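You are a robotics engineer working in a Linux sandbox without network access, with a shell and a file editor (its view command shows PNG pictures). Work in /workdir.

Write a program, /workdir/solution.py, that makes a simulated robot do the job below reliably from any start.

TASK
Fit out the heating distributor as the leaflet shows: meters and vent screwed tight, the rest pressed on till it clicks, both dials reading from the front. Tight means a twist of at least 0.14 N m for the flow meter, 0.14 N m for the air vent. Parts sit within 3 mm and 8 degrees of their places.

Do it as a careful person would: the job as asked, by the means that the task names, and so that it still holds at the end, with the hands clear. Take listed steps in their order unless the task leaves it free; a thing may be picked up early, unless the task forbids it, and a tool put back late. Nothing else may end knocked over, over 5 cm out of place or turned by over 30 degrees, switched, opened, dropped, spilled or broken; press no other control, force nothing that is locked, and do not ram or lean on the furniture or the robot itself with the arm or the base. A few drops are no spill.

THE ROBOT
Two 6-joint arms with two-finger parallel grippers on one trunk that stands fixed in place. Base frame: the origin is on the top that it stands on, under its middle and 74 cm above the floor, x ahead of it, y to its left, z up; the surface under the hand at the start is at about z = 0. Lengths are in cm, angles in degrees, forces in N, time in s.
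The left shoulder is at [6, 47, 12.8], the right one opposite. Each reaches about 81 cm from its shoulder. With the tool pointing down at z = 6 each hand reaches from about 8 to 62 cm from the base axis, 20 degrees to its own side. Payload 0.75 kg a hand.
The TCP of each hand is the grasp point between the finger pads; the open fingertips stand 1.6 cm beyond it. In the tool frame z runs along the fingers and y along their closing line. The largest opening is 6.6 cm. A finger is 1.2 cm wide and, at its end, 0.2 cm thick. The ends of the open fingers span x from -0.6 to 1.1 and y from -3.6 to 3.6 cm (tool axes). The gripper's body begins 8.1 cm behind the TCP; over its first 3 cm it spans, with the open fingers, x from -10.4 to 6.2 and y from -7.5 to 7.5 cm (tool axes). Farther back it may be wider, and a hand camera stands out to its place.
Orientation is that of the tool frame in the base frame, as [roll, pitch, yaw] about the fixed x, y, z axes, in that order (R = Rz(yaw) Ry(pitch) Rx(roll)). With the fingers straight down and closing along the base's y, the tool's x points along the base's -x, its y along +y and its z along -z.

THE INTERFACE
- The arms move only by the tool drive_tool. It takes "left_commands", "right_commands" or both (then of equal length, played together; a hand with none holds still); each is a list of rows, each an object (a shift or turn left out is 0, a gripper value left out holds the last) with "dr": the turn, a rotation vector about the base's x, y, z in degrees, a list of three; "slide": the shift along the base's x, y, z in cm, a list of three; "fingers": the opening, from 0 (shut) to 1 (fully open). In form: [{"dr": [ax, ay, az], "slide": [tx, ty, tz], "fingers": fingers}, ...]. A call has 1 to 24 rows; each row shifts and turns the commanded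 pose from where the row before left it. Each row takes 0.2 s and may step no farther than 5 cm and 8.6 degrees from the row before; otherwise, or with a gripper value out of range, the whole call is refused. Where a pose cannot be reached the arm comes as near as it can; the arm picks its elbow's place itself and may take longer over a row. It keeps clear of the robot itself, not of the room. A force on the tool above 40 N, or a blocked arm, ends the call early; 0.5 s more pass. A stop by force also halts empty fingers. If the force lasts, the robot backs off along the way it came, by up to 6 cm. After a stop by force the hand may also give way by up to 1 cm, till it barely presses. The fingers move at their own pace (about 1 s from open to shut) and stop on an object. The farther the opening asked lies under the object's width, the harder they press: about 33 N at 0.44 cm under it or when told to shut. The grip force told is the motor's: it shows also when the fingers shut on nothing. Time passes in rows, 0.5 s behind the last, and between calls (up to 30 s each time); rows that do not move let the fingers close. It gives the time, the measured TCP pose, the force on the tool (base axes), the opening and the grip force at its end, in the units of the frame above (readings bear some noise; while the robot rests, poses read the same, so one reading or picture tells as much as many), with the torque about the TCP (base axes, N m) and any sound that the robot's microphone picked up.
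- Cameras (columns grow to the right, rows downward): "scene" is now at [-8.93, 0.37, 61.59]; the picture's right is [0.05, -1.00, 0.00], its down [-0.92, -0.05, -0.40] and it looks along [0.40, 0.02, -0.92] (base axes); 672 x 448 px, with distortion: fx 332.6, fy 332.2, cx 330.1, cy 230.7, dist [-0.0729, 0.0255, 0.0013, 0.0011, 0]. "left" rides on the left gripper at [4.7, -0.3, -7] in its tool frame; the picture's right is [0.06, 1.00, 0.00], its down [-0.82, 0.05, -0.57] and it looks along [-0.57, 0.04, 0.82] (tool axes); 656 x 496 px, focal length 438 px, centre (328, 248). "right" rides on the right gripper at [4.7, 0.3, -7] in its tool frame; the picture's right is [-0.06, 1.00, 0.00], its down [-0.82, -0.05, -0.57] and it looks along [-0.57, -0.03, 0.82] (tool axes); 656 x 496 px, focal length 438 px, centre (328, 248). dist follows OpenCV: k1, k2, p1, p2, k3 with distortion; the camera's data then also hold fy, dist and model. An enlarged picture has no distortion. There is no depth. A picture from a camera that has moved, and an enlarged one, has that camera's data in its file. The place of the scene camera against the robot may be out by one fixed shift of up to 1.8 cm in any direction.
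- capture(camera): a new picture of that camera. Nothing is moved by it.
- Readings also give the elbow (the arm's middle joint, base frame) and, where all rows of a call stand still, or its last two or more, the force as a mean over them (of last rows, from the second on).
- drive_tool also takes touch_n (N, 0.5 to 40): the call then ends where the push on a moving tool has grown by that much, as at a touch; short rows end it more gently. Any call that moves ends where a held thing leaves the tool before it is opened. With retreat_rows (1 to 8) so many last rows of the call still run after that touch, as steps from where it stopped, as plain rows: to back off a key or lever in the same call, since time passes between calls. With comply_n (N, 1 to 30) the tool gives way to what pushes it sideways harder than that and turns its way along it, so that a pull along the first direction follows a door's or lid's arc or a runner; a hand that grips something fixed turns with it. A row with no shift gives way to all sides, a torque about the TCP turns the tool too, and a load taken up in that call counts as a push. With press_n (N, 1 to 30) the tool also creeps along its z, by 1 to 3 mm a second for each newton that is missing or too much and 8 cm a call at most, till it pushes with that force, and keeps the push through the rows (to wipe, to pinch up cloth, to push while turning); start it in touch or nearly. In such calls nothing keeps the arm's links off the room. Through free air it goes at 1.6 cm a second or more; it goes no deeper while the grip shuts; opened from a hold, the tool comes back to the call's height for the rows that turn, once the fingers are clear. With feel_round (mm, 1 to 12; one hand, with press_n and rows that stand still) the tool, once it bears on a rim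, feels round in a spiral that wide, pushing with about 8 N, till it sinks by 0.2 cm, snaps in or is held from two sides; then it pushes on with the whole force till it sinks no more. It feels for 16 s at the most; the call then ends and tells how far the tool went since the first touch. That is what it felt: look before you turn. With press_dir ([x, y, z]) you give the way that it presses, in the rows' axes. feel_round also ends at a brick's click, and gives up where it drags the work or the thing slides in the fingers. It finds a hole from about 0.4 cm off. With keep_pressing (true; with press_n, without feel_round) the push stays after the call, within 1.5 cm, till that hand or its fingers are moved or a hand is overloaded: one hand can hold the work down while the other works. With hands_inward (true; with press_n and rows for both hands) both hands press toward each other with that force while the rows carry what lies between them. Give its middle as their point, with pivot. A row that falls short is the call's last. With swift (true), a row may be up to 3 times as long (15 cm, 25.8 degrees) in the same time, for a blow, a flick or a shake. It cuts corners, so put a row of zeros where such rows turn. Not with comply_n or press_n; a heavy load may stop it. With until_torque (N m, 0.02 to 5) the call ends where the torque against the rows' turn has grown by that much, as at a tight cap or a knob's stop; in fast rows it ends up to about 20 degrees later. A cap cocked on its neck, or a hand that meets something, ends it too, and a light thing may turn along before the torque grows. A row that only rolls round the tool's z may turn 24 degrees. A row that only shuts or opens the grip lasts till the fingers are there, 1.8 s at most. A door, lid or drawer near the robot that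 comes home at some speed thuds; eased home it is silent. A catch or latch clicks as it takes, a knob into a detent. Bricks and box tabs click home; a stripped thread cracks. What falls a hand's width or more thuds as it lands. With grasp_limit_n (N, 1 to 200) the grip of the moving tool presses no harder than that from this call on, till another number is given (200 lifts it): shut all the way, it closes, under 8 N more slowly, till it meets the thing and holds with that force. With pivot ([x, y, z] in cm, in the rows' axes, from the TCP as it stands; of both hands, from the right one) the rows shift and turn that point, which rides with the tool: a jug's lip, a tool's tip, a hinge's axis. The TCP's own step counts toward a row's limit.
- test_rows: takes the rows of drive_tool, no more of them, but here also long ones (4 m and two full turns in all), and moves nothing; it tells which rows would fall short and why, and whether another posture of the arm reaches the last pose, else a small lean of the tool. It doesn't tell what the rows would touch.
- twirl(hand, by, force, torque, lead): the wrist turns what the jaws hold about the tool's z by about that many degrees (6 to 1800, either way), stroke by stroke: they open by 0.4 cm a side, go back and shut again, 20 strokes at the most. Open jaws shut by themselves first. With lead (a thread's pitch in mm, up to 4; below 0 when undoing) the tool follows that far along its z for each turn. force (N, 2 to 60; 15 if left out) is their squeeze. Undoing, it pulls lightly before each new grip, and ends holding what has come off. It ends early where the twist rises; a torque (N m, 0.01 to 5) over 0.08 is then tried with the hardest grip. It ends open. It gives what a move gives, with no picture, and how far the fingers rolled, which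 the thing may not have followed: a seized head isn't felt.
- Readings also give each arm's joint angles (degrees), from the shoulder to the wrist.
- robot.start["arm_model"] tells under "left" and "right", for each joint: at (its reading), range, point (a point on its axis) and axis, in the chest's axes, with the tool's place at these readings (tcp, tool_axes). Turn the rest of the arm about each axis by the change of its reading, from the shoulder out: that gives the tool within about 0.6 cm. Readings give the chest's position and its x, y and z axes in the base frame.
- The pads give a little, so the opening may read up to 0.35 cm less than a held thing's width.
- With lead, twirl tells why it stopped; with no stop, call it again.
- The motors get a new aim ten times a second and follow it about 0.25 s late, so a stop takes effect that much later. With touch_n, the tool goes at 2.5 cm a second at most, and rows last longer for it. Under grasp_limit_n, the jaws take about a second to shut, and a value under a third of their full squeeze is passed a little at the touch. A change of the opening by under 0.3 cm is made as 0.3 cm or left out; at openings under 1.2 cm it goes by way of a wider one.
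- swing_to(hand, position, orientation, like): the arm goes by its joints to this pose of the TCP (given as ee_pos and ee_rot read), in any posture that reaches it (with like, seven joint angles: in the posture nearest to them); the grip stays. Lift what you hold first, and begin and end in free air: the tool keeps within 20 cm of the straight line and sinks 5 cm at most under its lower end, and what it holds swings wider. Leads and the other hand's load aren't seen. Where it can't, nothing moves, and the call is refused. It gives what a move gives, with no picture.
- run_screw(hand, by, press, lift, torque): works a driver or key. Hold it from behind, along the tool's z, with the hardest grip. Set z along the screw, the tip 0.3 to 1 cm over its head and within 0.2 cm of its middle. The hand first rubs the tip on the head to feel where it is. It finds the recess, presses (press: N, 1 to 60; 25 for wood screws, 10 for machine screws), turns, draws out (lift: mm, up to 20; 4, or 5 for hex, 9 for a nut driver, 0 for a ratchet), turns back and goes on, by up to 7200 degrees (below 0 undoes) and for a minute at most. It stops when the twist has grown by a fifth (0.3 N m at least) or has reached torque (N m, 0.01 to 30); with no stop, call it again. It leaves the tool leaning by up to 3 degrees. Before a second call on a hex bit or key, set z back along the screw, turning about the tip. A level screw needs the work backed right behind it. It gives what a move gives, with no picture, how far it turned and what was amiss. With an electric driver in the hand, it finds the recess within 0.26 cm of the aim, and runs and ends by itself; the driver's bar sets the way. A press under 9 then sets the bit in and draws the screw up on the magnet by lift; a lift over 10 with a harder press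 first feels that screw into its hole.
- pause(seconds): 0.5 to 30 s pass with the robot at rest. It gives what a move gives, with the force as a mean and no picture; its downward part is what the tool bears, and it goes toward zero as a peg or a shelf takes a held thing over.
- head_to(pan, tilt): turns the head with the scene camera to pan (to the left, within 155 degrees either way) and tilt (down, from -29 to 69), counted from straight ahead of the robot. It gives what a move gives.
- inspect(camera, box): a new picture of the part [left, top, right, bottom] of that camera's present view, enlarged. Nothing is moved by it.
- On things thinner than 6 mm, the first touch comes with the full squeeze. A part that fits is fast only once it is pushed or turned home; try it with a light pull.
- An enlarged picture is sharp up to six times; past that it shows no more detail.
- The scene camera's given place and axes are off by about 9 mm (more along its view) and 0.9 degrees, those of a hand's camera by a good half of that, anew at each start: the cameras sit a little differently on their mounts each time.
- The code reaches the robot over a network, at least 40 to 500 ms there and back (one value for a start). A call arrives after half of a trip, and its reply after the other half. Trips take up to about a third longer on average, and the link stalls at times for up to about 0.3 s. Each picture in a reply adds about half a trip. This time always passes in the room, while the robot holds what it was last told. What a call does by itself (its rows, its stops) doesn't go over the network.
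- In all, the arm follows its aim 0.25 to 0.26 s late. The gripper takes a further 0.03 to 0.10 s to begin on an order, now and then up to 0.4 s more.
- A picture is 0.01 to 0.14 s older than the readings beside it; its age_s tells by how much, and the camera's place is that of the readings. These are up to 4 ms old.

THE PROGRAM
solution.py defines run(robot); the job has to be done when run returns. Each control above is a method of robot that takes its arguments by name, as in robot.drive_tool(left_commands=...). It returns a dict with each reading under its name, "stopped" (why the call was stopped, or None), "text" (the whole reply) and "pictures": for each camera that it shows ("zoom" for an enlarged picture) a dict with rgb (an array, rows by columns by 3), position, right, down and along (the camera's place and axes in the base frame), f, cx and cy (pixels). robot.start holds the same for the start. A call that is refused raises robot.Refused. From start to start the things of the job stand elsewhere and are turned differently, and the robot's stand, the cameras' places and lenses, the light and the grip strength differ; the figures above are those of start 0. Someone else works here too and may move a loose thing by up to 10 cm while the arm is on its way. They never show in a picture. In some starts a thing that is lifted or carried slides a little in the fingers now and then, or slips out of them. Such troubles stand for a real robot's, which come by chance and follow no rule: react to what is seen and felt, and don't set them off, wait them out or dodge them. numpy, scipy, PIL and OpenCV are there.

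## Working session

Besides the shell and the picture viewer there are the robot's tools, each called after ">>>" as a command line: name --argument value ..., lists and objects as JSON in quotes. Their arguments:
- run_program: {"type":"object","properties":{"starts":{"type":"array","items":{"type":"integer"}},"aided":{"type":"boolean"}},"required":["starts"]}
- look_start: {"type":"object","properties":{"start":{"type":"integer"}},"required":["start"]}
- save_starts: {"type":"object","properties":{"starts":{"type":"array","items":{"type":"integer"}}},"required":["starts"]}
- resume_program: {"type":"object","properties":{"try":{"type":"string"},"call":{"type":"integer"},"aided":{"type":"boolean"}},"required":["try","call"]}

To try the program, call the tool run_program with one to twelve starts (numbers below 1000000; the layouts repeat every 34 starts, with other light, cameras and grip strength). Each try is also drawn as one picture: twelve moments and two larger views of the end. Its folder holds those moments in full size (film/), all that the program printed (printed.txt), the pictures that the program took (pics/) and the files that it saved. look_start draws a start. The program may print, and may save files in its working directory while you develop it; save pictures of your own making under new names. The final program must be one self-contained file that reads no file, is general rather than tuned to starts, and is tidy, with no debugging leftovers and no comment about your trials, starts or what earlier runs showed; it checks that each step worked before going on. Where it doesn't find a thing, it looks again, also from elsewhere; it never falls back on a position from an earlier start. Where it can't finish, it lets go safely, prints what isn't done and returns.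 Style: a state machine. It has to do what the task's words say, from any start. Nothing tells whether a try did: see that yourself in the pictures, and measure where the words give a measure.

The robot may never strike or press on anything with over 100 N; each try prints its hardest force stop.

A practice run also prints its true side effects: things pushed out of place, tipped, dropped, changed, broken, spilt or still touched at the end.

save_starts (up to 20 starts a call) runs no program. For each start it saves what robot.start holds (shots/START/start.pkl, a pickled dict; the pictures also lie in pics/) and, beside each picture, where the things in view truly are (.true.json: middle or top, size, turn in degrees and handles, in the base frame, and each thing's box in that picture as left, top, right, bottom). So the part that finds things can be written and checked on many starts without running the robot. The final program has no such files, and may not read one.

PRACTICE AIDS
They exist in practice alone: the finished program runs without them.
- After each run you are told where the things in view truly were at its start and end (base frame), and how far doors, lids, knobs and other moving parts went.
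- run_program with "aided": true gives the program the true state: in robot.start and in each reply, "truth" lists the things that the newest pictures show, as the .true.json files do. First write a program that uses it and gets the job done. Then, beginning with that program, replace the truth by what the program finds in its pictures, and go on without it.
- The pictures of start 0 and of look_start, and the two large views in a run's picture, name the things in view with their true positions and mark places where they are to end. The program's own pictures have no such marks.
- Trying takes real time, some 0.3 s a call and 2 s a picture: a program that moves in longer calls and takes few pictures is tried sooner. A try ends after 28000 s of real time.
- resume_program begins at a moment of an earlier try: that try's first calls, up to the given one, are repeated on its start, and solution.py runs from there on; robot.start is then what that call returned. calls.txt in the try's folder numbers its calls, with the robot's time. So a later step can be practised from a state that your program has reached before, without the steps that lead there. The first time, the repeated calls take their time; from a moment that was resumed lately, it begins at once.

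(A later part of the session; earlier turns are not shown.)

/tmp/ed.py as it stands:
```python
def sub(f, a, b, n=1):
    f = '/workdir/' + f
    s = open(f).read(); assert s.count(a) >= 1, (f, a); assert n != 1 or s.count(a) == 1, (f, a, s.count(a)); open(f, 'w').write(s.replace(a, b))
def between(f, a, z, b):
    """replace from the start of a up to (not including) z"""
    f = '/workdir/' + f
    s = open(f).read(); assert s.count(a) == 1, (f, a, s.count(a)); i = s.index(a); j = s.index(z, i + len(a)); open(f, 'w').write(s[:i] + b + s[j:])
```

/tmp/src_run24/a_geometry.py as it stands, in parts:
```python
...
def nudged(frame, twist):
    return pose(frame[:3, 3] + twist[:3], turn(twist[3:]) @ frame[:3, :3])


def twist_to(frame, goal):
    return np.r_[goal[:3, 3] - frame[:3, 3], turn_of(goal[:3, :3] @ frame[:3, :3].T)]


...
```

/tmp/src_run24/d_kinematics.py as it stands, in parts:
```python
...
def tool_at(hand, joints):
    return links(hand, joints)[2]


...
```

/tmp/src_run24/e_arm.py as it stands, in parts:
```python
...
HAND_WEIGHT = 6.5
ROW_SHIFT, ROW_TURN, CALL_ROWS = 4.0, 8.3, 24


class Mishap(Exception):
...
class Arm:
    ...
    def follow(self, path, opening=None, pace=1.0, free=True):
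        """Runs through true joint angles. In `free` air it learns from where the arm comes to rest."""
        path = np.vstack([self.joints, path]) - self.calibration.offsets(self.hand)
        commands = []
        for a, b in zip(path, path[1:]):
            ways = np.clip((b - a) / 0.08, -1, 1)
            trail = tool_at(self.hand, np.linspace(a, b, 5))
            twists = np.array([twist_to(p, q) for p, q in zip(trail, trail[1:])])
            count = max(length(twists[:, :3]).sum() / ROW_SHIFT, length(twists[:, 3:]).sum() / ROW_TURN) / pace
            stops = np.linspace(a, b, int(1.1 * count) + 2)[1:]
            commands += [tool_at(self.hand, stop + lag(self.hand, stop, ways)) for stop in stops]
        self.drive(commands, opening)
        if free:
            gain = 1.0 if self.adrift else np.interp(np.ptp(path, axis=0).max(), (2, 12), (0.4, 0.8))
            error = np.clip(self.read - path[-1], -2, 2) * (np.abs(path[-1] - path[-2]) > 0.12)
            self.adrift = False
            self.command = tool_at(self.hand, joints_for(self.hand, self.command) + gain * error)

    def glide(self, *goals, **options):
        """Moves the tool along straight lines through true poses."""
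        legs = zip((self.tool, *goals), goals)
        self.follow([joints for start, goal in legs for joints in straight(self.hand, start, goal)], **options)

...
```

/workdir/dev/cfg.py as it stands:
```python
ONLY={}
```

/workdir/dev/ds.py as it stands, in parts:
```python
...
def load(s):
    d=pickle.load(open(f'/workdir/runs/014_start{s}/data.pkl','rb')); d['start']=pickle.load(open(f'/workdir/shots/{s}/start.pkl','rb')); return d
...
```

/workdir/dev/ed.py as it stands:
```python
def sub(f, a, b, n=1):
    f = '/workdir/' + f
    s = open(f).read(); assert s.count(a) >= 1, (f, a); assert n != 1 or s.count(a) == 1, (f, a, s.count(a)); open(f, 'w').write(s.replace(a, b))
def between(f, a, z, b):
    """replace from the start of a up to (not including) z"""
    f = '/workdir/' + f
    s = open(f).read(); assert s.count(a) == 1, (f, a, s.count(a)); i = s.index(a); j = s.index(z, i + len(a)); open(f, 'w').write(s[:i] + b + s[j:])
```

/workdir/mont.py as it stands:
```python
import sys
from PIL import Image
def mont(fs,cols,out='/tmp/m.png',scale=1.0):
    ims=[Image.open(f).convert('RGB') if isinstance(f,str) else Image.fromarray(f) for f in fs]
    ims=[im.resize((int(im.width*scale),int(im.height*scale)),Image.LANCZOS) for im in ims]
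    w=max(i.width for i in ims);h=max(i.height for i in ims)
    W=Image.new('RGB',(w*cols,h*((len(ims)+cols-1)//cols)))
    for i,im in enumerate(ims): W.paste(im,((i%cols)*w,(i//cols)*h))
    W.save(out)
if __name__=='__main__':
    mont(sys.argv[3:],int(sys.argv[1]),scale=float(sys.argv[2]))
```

View /tmp/m.png

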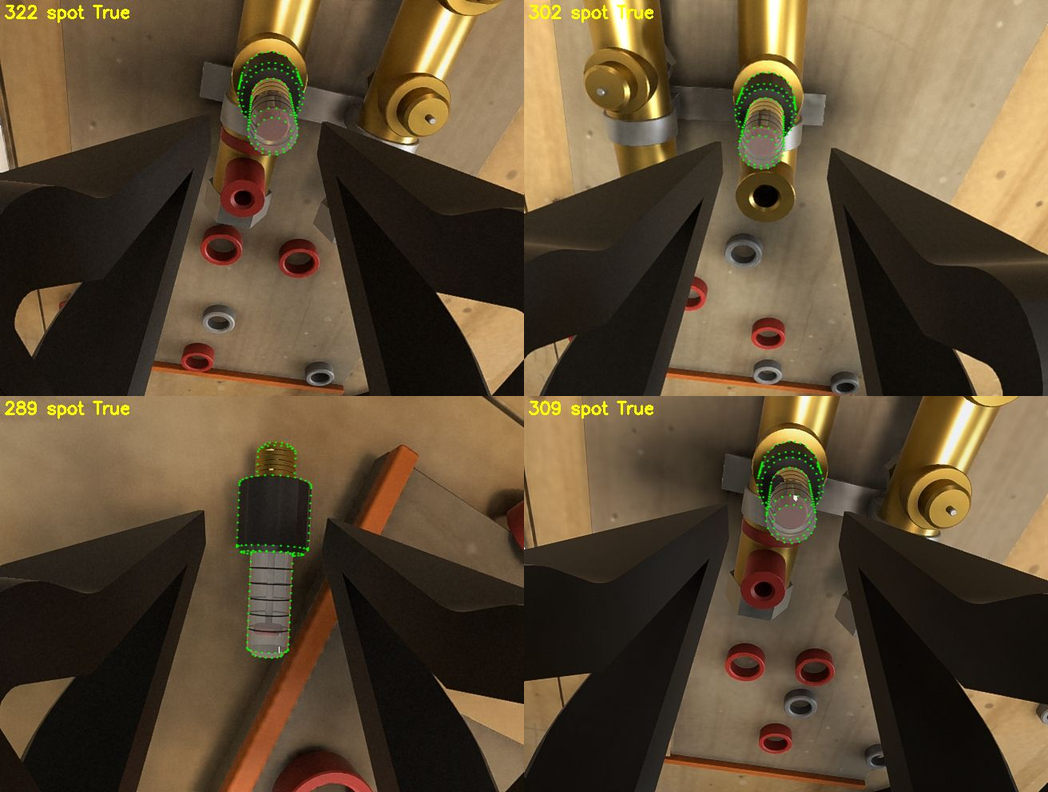

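```bash
cd /workdir/dev && cat > q.py <<'E'
from lib import *
for s,a,b in ((2,120,136),(6,117,128),(49,123,134)):
    L=pickle.load(open('/workdir/runs/025_start%d/lags.pkl'%s,'rb'))
    for i,(h,goal,got,before) in list(enumerate(L))[a:b]:
        tw=twist_to(tool_at(h,goal),tool_at(h,got))
        print(s,i,h,'goal',tool_at(h,goal)[:3,3],'err',tw[:3],'dq',(got-goal),'move',(goal-before).round(1))
E
python3 q.py
```

```text
2 120 left goal [35.33  3.69 12.72] err [-0.07 -0.13  0.06] dq [-0.04  0.22 -0.11 -0.62  0.22 -0.4 ] move [-0.   0.6  0.5  2.1 -0.6  1.8]
2 121 left goal [35.33  3.69 12.57] err [-0.08 -0.07  0.13] dq [-0.06 -0.06  0.04 -0.33  0.07  0.13] move [ 0.  -0.1  0.2  0.6 -0.3  0.6]
2 122 left goal [35.33  3.7  12.43] err [ 0.01 -0.1   0.17] dq [-0.01 -0.21  0.21 -0.43 -0.3   0.21] move [ 0.   0.1  0.   0.4 -0.2 -0.1]
2 123 left goal [35.33  3.7  12.43] err [-0.04  0.   -0.05] dq [-0.01 -0.05  0.25 -0.11 -0.15  0.15] move [ 0.   0.2 -0.2  0.4  0.3 -0.2]
2 124 left goal [39.19  8.34 14.86] err [-0.08 -0.08  0.18] dq [-0.11 -0.25  0.11 -0.11 -0.12 -0.1 ] move [ 6.8 -1.2 -5.   2.5  8.6 -2.1]
2 125 left goal [34.71  3.07 16.93] err [ 0.11  0.36 -0.17] dq [ 0.54 -3.38  6.25 -0.6  -5.34  0.97] move [ -27.     1.3  -25.3   58.9    7.4 -266.8]
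2 126 left goal [34.7   3.12 12.81] err [ 0.07  0.41 -1.17] dq [ 0.44 -0.84  3.69 -0.34 -3.09  1.35] move [-0.5  2.6  2.9  0.7 -3.1 -1.3]
2 127 left goal [34.7   3.12 11.91] err [ 0.09  0.23 -0.73] dq [ 0.33 -0.55  2.36 -0.28 -2.18  0.74] move [-0.4  0.9 -2.1  0.3  1.4 -1.3]
2 128 left goal [34.7   3.12 11.91] err [-0.07  0.28 -0.97] dq [ 0.09 -0.29  2.36  0.04 -1.82 -0.04] move [-0.3  0.6 -2.4  0.3  2.2 -0.7]
2 129 left goal [34.61  3.38 15.78] err [-0.15  0.23 -1.05] dq [ 0.01 -0.24  2.42 -0.02 -1.51  0.06] move [-0.  -0.3 -9.  -0.   9.3  0. ]
2 130 left goal [34.69  3.11 16.91] err [-0.06  0.06  0.15] dq [-0.05 -0.08 -0.14  0.08  0.35 -0.05] move [-0.1  1.6 -7.  -0.   4.9 -0. ]
2 131 left goal [34.67  3.14 12.81] err [-0.08  0.01 -0.21] dq [-0.02 -0.01  0.42 -0.13 -0.28 -0.1 ] move [ 0.  -0.6  9.1 -0.1 -8.7  0.1]
2 132 left goal [34.67  3.14 11.91] err [-0.07  0.05 -0.05] dq [-0.   -0.    0.1  -0.09  0.12  0.33] move [ 0.   0.1  1.1  0.1 -1.4  0.1]
2 133 left goal [34.67  3.14 11.78] err [ 0.05 -0.07 -0.65] dq [ 0.02  0.62  0.15 -0.05 -0.45  0.26] move [   0.4    0.    -0.1   -0.6   -0.  -319.8]
2 134 left goal [34.68  3.15 11.79] err [ 0.   -0.01  0.17] dq [-0.05 -0.19 -0.01  0.13 -0.   -0.32] move [-0.  -0.6 -0.2  0.1  0.6 -0.3]
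2 135 left goal [34.68  3.15 11.79] err [-0.01 -0.04 -0.1 ] dq [-0.01  0.19 -0.14 -0.06  0.06  0.04] move [ 0.1  0.2  0.  -0.1  0.   0.3]
6 117 left goal [32.98  2.52 12.66] err [ 0.02 -0.07  0.21] dq [-0.05 -0.05 -0.11  0.37  0.09  0.04] move [ 0.1  0.3 -0.2 -1.   0.1  0. ]
6 118 left goal [33.03  2.59 12.59] err [-0.04 -0.04 -0.04] dq [-0.1   0.1   0.07  0.26  0.03  0.01] move [ 0.1 -0.   0.3 -0.3 -0.2 -0.3]
6 119 left goal [27.06  0.6  14.38] err [-0.04 -0.08 -0.14] dq [-0.13  0.24  0.07  0.36 -0.07 -0.31] move [-6.9  0.1 -6.1 -2.5  8.5  2.5]
6 120 left goal [33.8   2.98 16.8 ] err [-0.52  0.16  0.77] dq [ 0.08 -4.    5.46 -1.23 -4.44  0.12] move [ 28.2  -4.6 -19.5 -62.4   1.2 -43.6]
6 121 left goal [33.81  3.09 12.89] err [-0.48 -0.11  0.41] dq [ 0.04 -1.9   2.53 -1.43 -2.25  0.  ] move [-0.   3.5  3.   1.3 -3.4 -0.3]
6 122 left goal [33.81  3.09 11.99] err [-0.1  -0.01 -1.15] dq [ 0.17  0.32  1.65 -0.7  -1.73  0.07] move [-0.   2.  -1.   1.4  0.6 -0. ]
6 123 left goal [33.81  3.09 11.99] err [-0.06  0.21 -0.88] dq [ 0.17  0.09  1.52 -0.26 -1.13  0.05] move [-0.2 -0.3 -1.6  0.7  1.7 -0.1]
6 124 left goal [33.83  3.41 15.86] err [-0.24  0.24 -0.98] dq [ 0.01 -0.38  2.54 -0.25 -1.5   0.15] move [ 0.  -0.2 -9.2  0.   9.4 -0. ]
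6 125 left goal [33.81  3.09 16.99] err [ 0.13  0.23 -0.08] dq [ 0.37 -0.    0.16 -0.29  0.22  0.41] move [-0.4  1.  -5.7  0.6  3.7 -0.3]
6 126 left goal [33.81  3.12 12.84] err [0.18 0.11 0.25] dq [ 0.3  -0.25 -0.05 -0.17  0.04  0.17] move [-0.3 -0.4  8.4  0.2 -8.4 -0.3]
6 127 left goal [33.81  3.12 11.94] err [ 0.16  0.18 -0.31] dq [ 0.34 -0.02  0.63 -0.23 -0.52  0.17] move [-0.3  0.4  1.6  0.2 -1.7 -0.2]
49 123 left goal [35.03  2.81 12.95] err [-0.06 -0.09  0.16] dq [ 0.07 -0.06  0.19 -0.83  0.03  0.26] move [ 0.1  0.1  1.   1.9 -0.9  0.8]
49 124 left goal [35.03  2.81 12.8 ] err [-0.   -0.11  0.  ] dq [ 0.05  0.2  -0.04 -0.61  0.06 -0.07] move [-0.1  0.2 -0.1  0.8 -0.2 -0.1]
49 125 left goal [34.98  2.79 12.59] err [-0.   -0.05  0.04] dq [ 0.04  0.01  0.1  -0.41 -0.05 -0.16] move [-0.1 -0.   0.2  0.4 -0.1  0.2]
49 126 left goal [37.77  7.47 16.04] err [-0.2  -0.    0.08] dq [ 0.01 -0.45  0.88 -0.69 -0.38  1.04] move [ 6.4 -4.  -2.3  2.5  8.6 -1.4]
49 127 left goal [34.7   2.47 16.76] err [0.17 0.31 0.31] dq [ 0.58 -2.85  4.46 -0.65 -3.75  1.04] move [ -23.6   12.2  -36.3   52.4   20.4 -257.7]
49 128 left goal [34.75  2.53 12.81] err [ 0.16  0.36 -1.3 ] dq [ 0.57 -0.63  3.6  -0.56 -3.14  1.1 ] move [-0.5  1.9  4.7  0.7 -4.6 -1.1]
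49 129 left goal [34.75  2.53 11.91] err [ 0.13  0.36 -0.92] dq [ 0.45 -0.13  1.99 -0.32 -1.47  0.46] move [-0.6  0.7 -2.   0.6  1.5 -1.1]
49 130 left goal [34.75  2.53 11.91] err [ 0.06  0.14 -0.74] dq [ 0.17  0.04  1.33 -0.09 -1.2   0.28] move [-0.5  0.1 -2.   0.3  1.5 -0.5]
49 131 left goal [34.86  2.63 16.07] err [ 0.04 -0.08 -0.55] dq [-0.01 -0.14  1.3   0.02 -1.39  0.28] move [  0.    0.3 -10.1  -0.    9.8  -0. ]
49 132 left goal [34.74  2.53 16.91] err [0.03 0.16 0.21] dq [ 0.17  0.08 -0.55 -0.13  0.79  0.22] move [-0.2  0.6 -3.7  0.2  3.3 -0.6]
49 133 left goal [34.76  2.48 12.8 ] err [-0.07  0.12 -0.22] dq [ 0.04 -0.42  1.16 -0.1  -0.8  -0.06] move [-0.2 -0.8  9.7  0.1 -9.2 -0.2]
```

```bash
cd /workdir/dev && python3 - <<'E'
from ed import *
between('src/e_arm.py', "            error = np.clip(self.read - path[-1], -2, 2)", "\n    def glide", '''            aim = np.where(np.abs(path[-1] - path[-2]) > 0.12, path[-1], self.read)
            error = twist_to(tool_at(self.hand, aim), tool_at(self.hand, self.read))
            self.command, self.adrift = nudged(self.command, gain * np.clip(error, -MOST_DRIFT, MOST_DRIFT)), False
''')
sub('src/e_arm.py', "ROW_SHIFT, ROW_TURN, CALL_ROWS = 4.0, 8.3, 24\n", "ROW_SHIFT, ROW_TURN, CALL_ROWS = 4.0, 8.3, 24\nMOST_DRIFT = np.repeat([1.5, 3.0], 3)   # the largest twist that one move's error is believed to be\n")
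E
cd ..; for s in 1 3 39 49; do echo == $s; W=170 ./L 25 $s | grep -B5 -A3 "^MISHAP.*isn't where" | cut -c1-170; done
```

```text
== 1
CHOOSE #413 t848 cpu42 ('lock collar', 3) left sb0.6
APPROACH #413 t848 cpu42 ('lock collar', 3) left sb0.6 at [12.11 -0.15 0.85] tilt 0 cost 3.8 right slant 5 open 4.5 elbow 91
 spot #416 True sup 0.74 agr 0.97 shr 1.00 n2 moved [0.32 -0.03 -0.42] 0 tilt 0 TRUE [-0.02 0.3 0.27] tilt 0 yaw -136.0 z [0.0, 1.3]
PICK #416 t860 cpu43 ('lock collar', 3) right sb0.6 at [12.43 -0.17 0.43] tilt 0 cost 3.5 right slant 5 open 4.5 elbow 91
 spot #418 False sup 0.02 agr 0.00 shr 1.00 n1 moved [0. 0. 0.] 0 tilt 0 
MISHAP #418 pick the lock collar isn't where it was
RECOVER #418 t862 cpu43 ('lock collar', 3) right sb1.6
CHOOSE #420 t866 cpu43 ('lock collar', 3) right sb1.6
APPROACH #420 t866 cpu43 ('lock collar', 3) right sb1.6 at [12.43 -0.17 0.43] tilt 0 cost 3.9 right slant 5 open 4.5 elbow 90
== 3
CHOOSE #421 t859 cpu47 ('lock collar', 3) right sb0.6
APPROACH #421 t859 cpu47 ('lock collar', 2) right sb0.0 at [27.33 22.91 1.85] tilt 0 cost 5.3 left slant 0 open 4.5 elbow 123
 spot #424 True sup 0.80 agr 0.99 shr 1.00 n2 moved [-0.04 0.05 -0.08] 0 tilt 0 TRUE [0. 0.1 0.12] tilt 0 yaw -62.0 z [1.2, 2.5]
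PICK #424 t866 cpu47 ('lock collar', 2) left sb0.0 at [27.29 22.96 1.78] tilt 0 cost 5.0 left slant 0 open 4.5 elbow 123
 spot #426 False sup 0.02 agr 0.00 shr 1.00 n1 moved [0. 0. 0.] 0 tilt 0 
MISHAP #426 pick the lock collar isn't where it was
RECOVER #426 t868 cpu47 ('lock collar', 2) left sb1.0
CHOOSE #428 t872 cpu47 ('lock collar', 2) left sb1.0
APPROACH #428 t872 cpu48 ('lock collar', 2) left sb1.0 at [27.29 22.96 1.78] tilt 0 cost 5.4 left slant 0 open 4.5 elbow 123
== 39
CHOOSE #446 t775 cpu51 ('lock collar', 3) left sb0.6
APPROACH #446 t775 cpu51 ('lock collar', 3) left sb0.6 at [12.04 0.22 0.51] tilt 0 cost 3.7 right slant 5 open 4.5 elbow 90
 spot #449 True sup 0.80 agr 0.97 shr 1.00 n2 moved [0.04 -0.12 0.02] 0 tilt 0 TRUE [0.05 0.24 0.18] tilt 0 yaw -177.0 z [0.0, 1.3]
PICK #449 t786 cpu51 ('lock collar', 3) right sb0.6 at [12.07 0.09 0.52] tilt 0 cost 3.4 right slant 5 open 4.5 elbow 90
 spot #451 False sup 0.07 agr 0.18 shr 1.00 n1 moved [0. 0. 0.] 0 tilt 0 
MISHAP #451 pick the lock collar isn't where it was
RECOVER #451 t788 cpu51 ('lock collar', 3) right sb1.6
CHOOSE #453 t790 cpu51 ('lock collar', 3) right sb1.6
APPROACH #453 t790 cpu51 ('lock collar', 3) right sb1.6 at [12.07 0.09 0.52] tilt 0 cost 3.8 right slant 5 open 4.5 elbow 89
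== 49
CHOOSE #1081 t1554 cpu129 ('red dial', 0) left sb0.6
APPROACH #1081 t1554 cpu129 ('blue dial', 0) left sb0.0 at [46.4 -37.04 3.01] tilt 0 cost 6.1 right slant 20 open 4.7 elbow 80
 spot #1084 True sup 0.54 agr 0.77 shr 1.00 n2 moved [1.05 -0.77 -0.07] 0 tilt 0 
PICK #1084 t1562 cpu129 ('blue dial', 0) right sb0.0 at [47.45 -37.8 2.94] tilt 0 cost 4.3 right slant 20 open 5.1 elbow 77
 spot #1086 False sup 0.47 agr 0.75 shr 1.00 n1 moved [0. 0. 0.] 0 tilt 0 
MISHAP #1086 pick the blue dial isn't where it was
RECOVER #1086 t1563 cpu129 ('blue dial', 0) right sb1.0
CHOOSE #1088 t1566 cpu129 ('blue dial', 0) right sb1.0
APPROACH #1088 t1566 cpu129 ('blue dial', 0) right sb1.0 at [47.45 -37.8 2.94] tilt 0 cost 4.9 right slant 20 open 5.1 elbow 113
```

```bash
cd /workdir && for d in runs/02[1245]_start*; do [ -f $d/log.txt ] && echo "$(basename $d) Dnone=$(grep -c 'D none' $d/log.txt) $(grep -h '^LOST\|left the tool' $d/log.txt | grep -v MISHAP | sed -e "s/.*left the tool.*/slip/" -e "s/^LOST #\([0-9]*\).*('\([a-z ]*\)', \([0-9]\)).*/\2\3#\1/" | tr '\n' ',' | cut -c1-150)"; done
```

```text
021_start1 Dnone=4 lock collar3#420,actuator head0#892,
021_start2 Dnone=1 flow meter0#247,
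021_start3 Dnone=12 adaptor ring1#605,slip,actuator head0#686,actuator head0#796,
021_start4 Dnone=1 flow meter3#265,slip,actuator head2#685,
021_start5 Dnone=5 adaptor ring2#510,actuator head0#707,
021_start6 Dnone=6 air vent0#368,air vent0#379,air vent0#402,air vent0#459,air vent0#470,air vent0#493,adaptor ring3#895,adaptor ring3#906,actuator head0#1111,
021_start7 Dnone=18 actuator head3#912,actuator head1#1307,actuator head1#1339,
021_start8 Dnone=3 
022_start0 Dnone=0 
022_start1 Dnone=0 
022_start10 Dnone=0 
022_start12 Dnone=0 
022_start4 Dnone=0 
022_start5 Dnone=0 
022_start8 Dnone=0 
024_start0 Dnone=3 
024_start1 Dnone=0 slip,actuator head2#1094,
024_start10 Dnone=2 
024_start11 Dnone=1 slip,actuator head1#823,slip,actuator head2#873,
024_start12 Dnone=4 
024_start13 Dnone=3 lock collar3#391,
024_start14 Dnone=0 flow meter1#171,
024_start15 Dnone=1 lock collar3#409,
024_start16 Dnone=2 
024_start4 Dnone=0 slip,flow meter0#43,slip,flow meter2#219,flow meter2#231,red dial0#946,
024_start8 Dnone=2 
024_start9 Dnone=1 
025_start1 Dnone=5 lock collar3#422,slip,actuator head2#821,slip,actuator head3#900,
025_start2 Dnone=1 
025_start3 Dnone=1 lock collar2#430,
025_start34 Dnone=2 flow meter0#244,actuator head0#646,
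025_start36 Dnone=1 
025_start37 Dnone=1 
025_start39 Dnone=3 lock collar3#455,
025_start40 Dnone=5 actuator head2#898,
025_start49 Dnone=0 lock collar0#560,lock collar0#580,lock collar0#604,
025_start5 Dnone=1 actuator head0#620,
025_start6 Dnone=5 
025_start7 Dnone=2 actuator head3#1014,
```

```bash
cd /workdir && for a in "34 244" "34 646" "40 898" "5 620" "7 1014"; do set -- $a; echo == $a; W=170 ./L 25 $1 | grep -B3 -A5 "^LOST #$2" | cut -c1-160; done; cd runs;  python3 ../mont.py 3 0.75 025_start34/v0244.jpg 025_start34/v0646.jpg 025_start40/v0898.jpg 025_start5/v0620.jpg 025_start7/v1014.jpg
```

```text
== 34 244
APPROACH #240 t436 cpu39 ('flow meter', 0) left sb0.0 at [41.81 23. 2.38] tilt 90 cost 13.1 left slant 0 open 3.0 elbow 94
 spot #242 True sup 0.66 agr 0.88 shr 1.00 n1 moved [-0.15 -0.31 0.05] 1 tilt 90 TRUE [-0.09 0.11 -0.03] tilt 90 yaw -77.0 z [0.9, 3.9]
 spot #244 False sup 0.73 agr 0.96 shr 0.24 n1 moved [0. 0. 0.] 0 tilt 90 TRUE [-0.08 0.1 -0.03] tilt 90 yaw -77.0 z [0.9, 3.9]
LOST #244 t444 cpu39 ('flow meter', 0) left sb0.0
 survey scene [1, 1, 4, 4, 4, 1, 1] missing [0, 0, 0, 0, 0, 0, 0]
CHOOSE #255 t452 cpu44 ('flow meter', 0) left sb0.7
APPROACH #255 t452 cpu45 ('flow meter', 0) left sb0.7 at [41.76 22.68 2.36] tilt 90 cost 12.6 left slant 11 open 3.2 elbow 91
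 spot #258 True sup 0.75 agr 0.95 shr 0.29 n1 moved [0.6 0.15 0.05] 0 tilt 90 TRUE [-0.77 -0.04 -0.02] tilt 90 yaw -77.0 z [0.9, 3.9]
 spot #260 True sup 0.65 agr 0.87 shr 1.00 n2 moved [-0.71 -0.14 -0.] 0 tilt 90 TRUE [-0.04 0.14 -0.01] tilt 90 yaw -77.0 z [0.9, 3.9]
== 34 646
CHOOSE #643 t978 cpu66 ('adaptor ring', 0) left sb0.0
APPROACH #643 t978 cpu68 ('actuator head', 0) left sb0.0 at [41.83 -2.28 3.26] tilt 92 cost 9.9 right slant 29 open 4.9 elbow 75
 spot #646 False sup 0.12 agr 0.07 shr 1.00 n1 moved [0. 0. 0.] 0 tilt 92 
LOST #646 t988 cpu68 ('actuator head', 0) right sb0.0
 survey right [0, 0, 0, 0, 4, 1, 1] missing [0, 0, 0, 0, 0, 0, 0]
CHOOSE #647 t988 cpu69 ('actuator head', 0) right sb0.7
APPROACH #647 t988 cpu71 ('actuator head', 0) right sb0.7 at [47.95 10.04 2.47] tilt 180 cost 12.7 left slant 40 open 5.1 elbow 96
 spot #650 True sup 0.68 agr 0.90 shr 0.85 n2 moved [0.17 -0.28 0.05] 0 tilt 180 TRUE [-0.23 0.39 0.08] tilt 180 yaw -108.0 z [0.0, 5.1]
PICK #650 t1000 cpu71 ('actuator head', 0) left sb0.7 at [48.12 9.76 2.52] tilt 180 cost 12.4 left slant 40 open 5.1 elbow 95
== 40 898
APPROACH #895 t1601 cpu76 ('actuator head', 2) left sb0.0 at [21.98 -8.12 3.75] tilt 0 cost 4.4 right slant 15 open 5.1 elbow 84
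 D none
 spot #898 False sup 0.05 agr 0.24 shr 1.00 n1 moved [0. 0. 0.] 0 tilt 0 
LOST #898 t1611 cpu76 ('actuator head', 2) right sb0.0
 D none
 survey right [0, 0, 0, 0, 2, 1, 1] missing [0, 0, 0, 0, 0, 0, 0]
CHOOSE #899 t1611 cpu76 ('actuator head', 2) right sb0.7
APPROACH #899 t1611 cpu76 ('actuator head', 2) right sb0.7 at [25.2 -13.12 3.72] tilt 0 cost 4.4 right slant 15 open 5.1 elbow 96
 spot #901 True sup 0.88 agr 0.97 shr 1.00 n2 moved [-0.03 0.02 0.] 0 tilt 0 
== 5 620
CHOOSE #617 t1185 cpu52 ('adaptor ring', 0) left sb0.0
APPROACH #617 t1185 cpu52 ('actuator head', 0) left sb0.0 at [44.09 -12.95 3.19] tilt 90 cost 7.8 right slant 0 open 5.1 elbow 72
 spot #620 False sup 0.10 agr 0.03 shr 1.00 n1 moved [0. 0. 0.] 0 tilt 90 
LOST #620 t1195 cpu52 ('actuator head', 0) right sb0.0
 survey scene [0, 0, 0, 0, 4, 1, 1] missing [0, 0, 0, 0, 0, 0, 0]
CHOOSE #630 t1202 cpu55 ('actuator head', 0) right sb0.7
APPROACH #630 t1202 cpu56 ('actuator head', 0) right sb0.7 at [39.33 -8.9 3.6] tilt 80 cost 6.7 right slant 36 open 4.9 elbow 94
 spot #632 True sup 0.66 agr 0.94 shr 0.88 n2 moved [0.14 0.55 -0.32] 168 tilt 89 TRUE [0. 0.07 -0.08] tilt 90 yaw -172.0 z [1.0, 5.4]
 spot #634 True sup 0.74 agr 0.93 shr 0.71 n2 moved [0.08 -0.15 0.08] 1 tilt 89 TRUE [-0.04 0.21 -0.16] tilt 90 yaw -172.0 z [1.0, 5.4]
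== 7 1014
 hold #1011 True sup 0.82 agr 0.05 shr 1.00 n1 moved [-0.01 0. 0.] turn 0.2 grip [0.15 0.01 0.66] w 3.89 
 D 0.76 404 [0.05 0.13 -0.1 0.07 -0.03 -0.05]
 spot #1014 False sup 0.71 agr 0.13 shr 1.00 n7 moved [0. 0. 0.] 0 tilt 0 seat [-0.04 0.03 0.21] 
LOST #1014 t1654 cpu73 ('actuator head', 3) right sb2.1
 D 0.60 522 [-0.03 0. 0.01 -0.04 0.05 0.02]
 D 0.66 1018 [0.15 -0.12 0.23 -0.03 0.04 -0.01]
 survey scene [0, 0, 0, 0, 2, 1, 1] missing [0, 0, 0, 0, 0, 0, 0]
CHOOSE #1024 t1663 cpu75 ('actuator head', 3) right sb2.8
PRESS_ON_TOP #1024 t1663 cpu75 ('actuator head', 3) right sb2.8 at [41.97 -11.8 11.] tilt 1 cost 0.7 right slant 5 open 5.1 elbow 71
```

View /tmp/m.png

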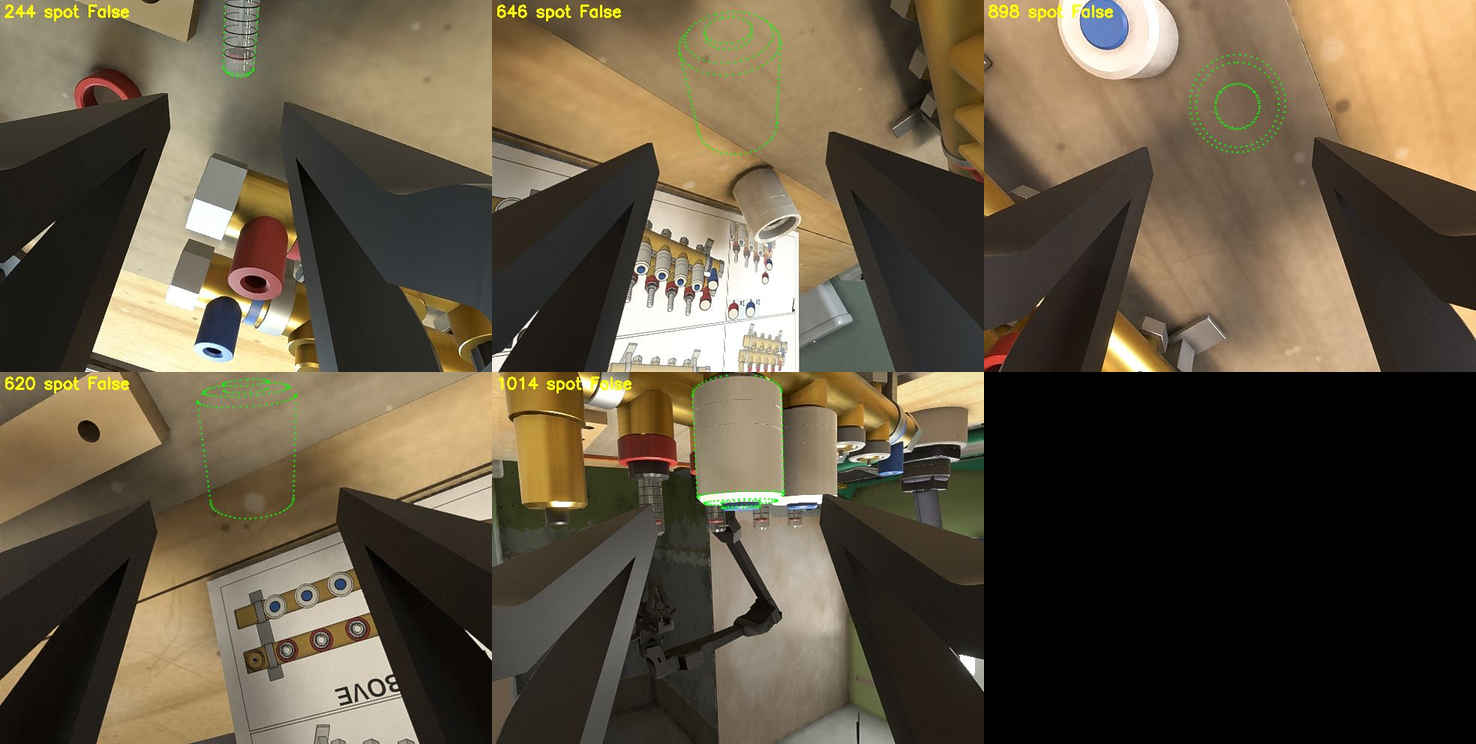

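```bash
cd /workdir && ls && cat mk.sh && wc -l src/* dev/hook.py
```

```text
L
S
__pycache__
dev
mk.sh
mont.py
pics
runs
shots
solution.py
src
start0
#!/bin/bash
cd /workdir; cat src/*.py "$@" > solution.py; python3 -m py_compile solution.py
   277 src/a_geometry.py
   207 src/b_models.py
   200 src/c_vision.py
   191 src/d_kinematics.py
   139 src/e_arm.py
   261 src/f_finding.py
   291 src/g_world.py
   289 src/h_planning.py
   576 src/i_job.py
   106 dev/hook.py
  2537 total
```

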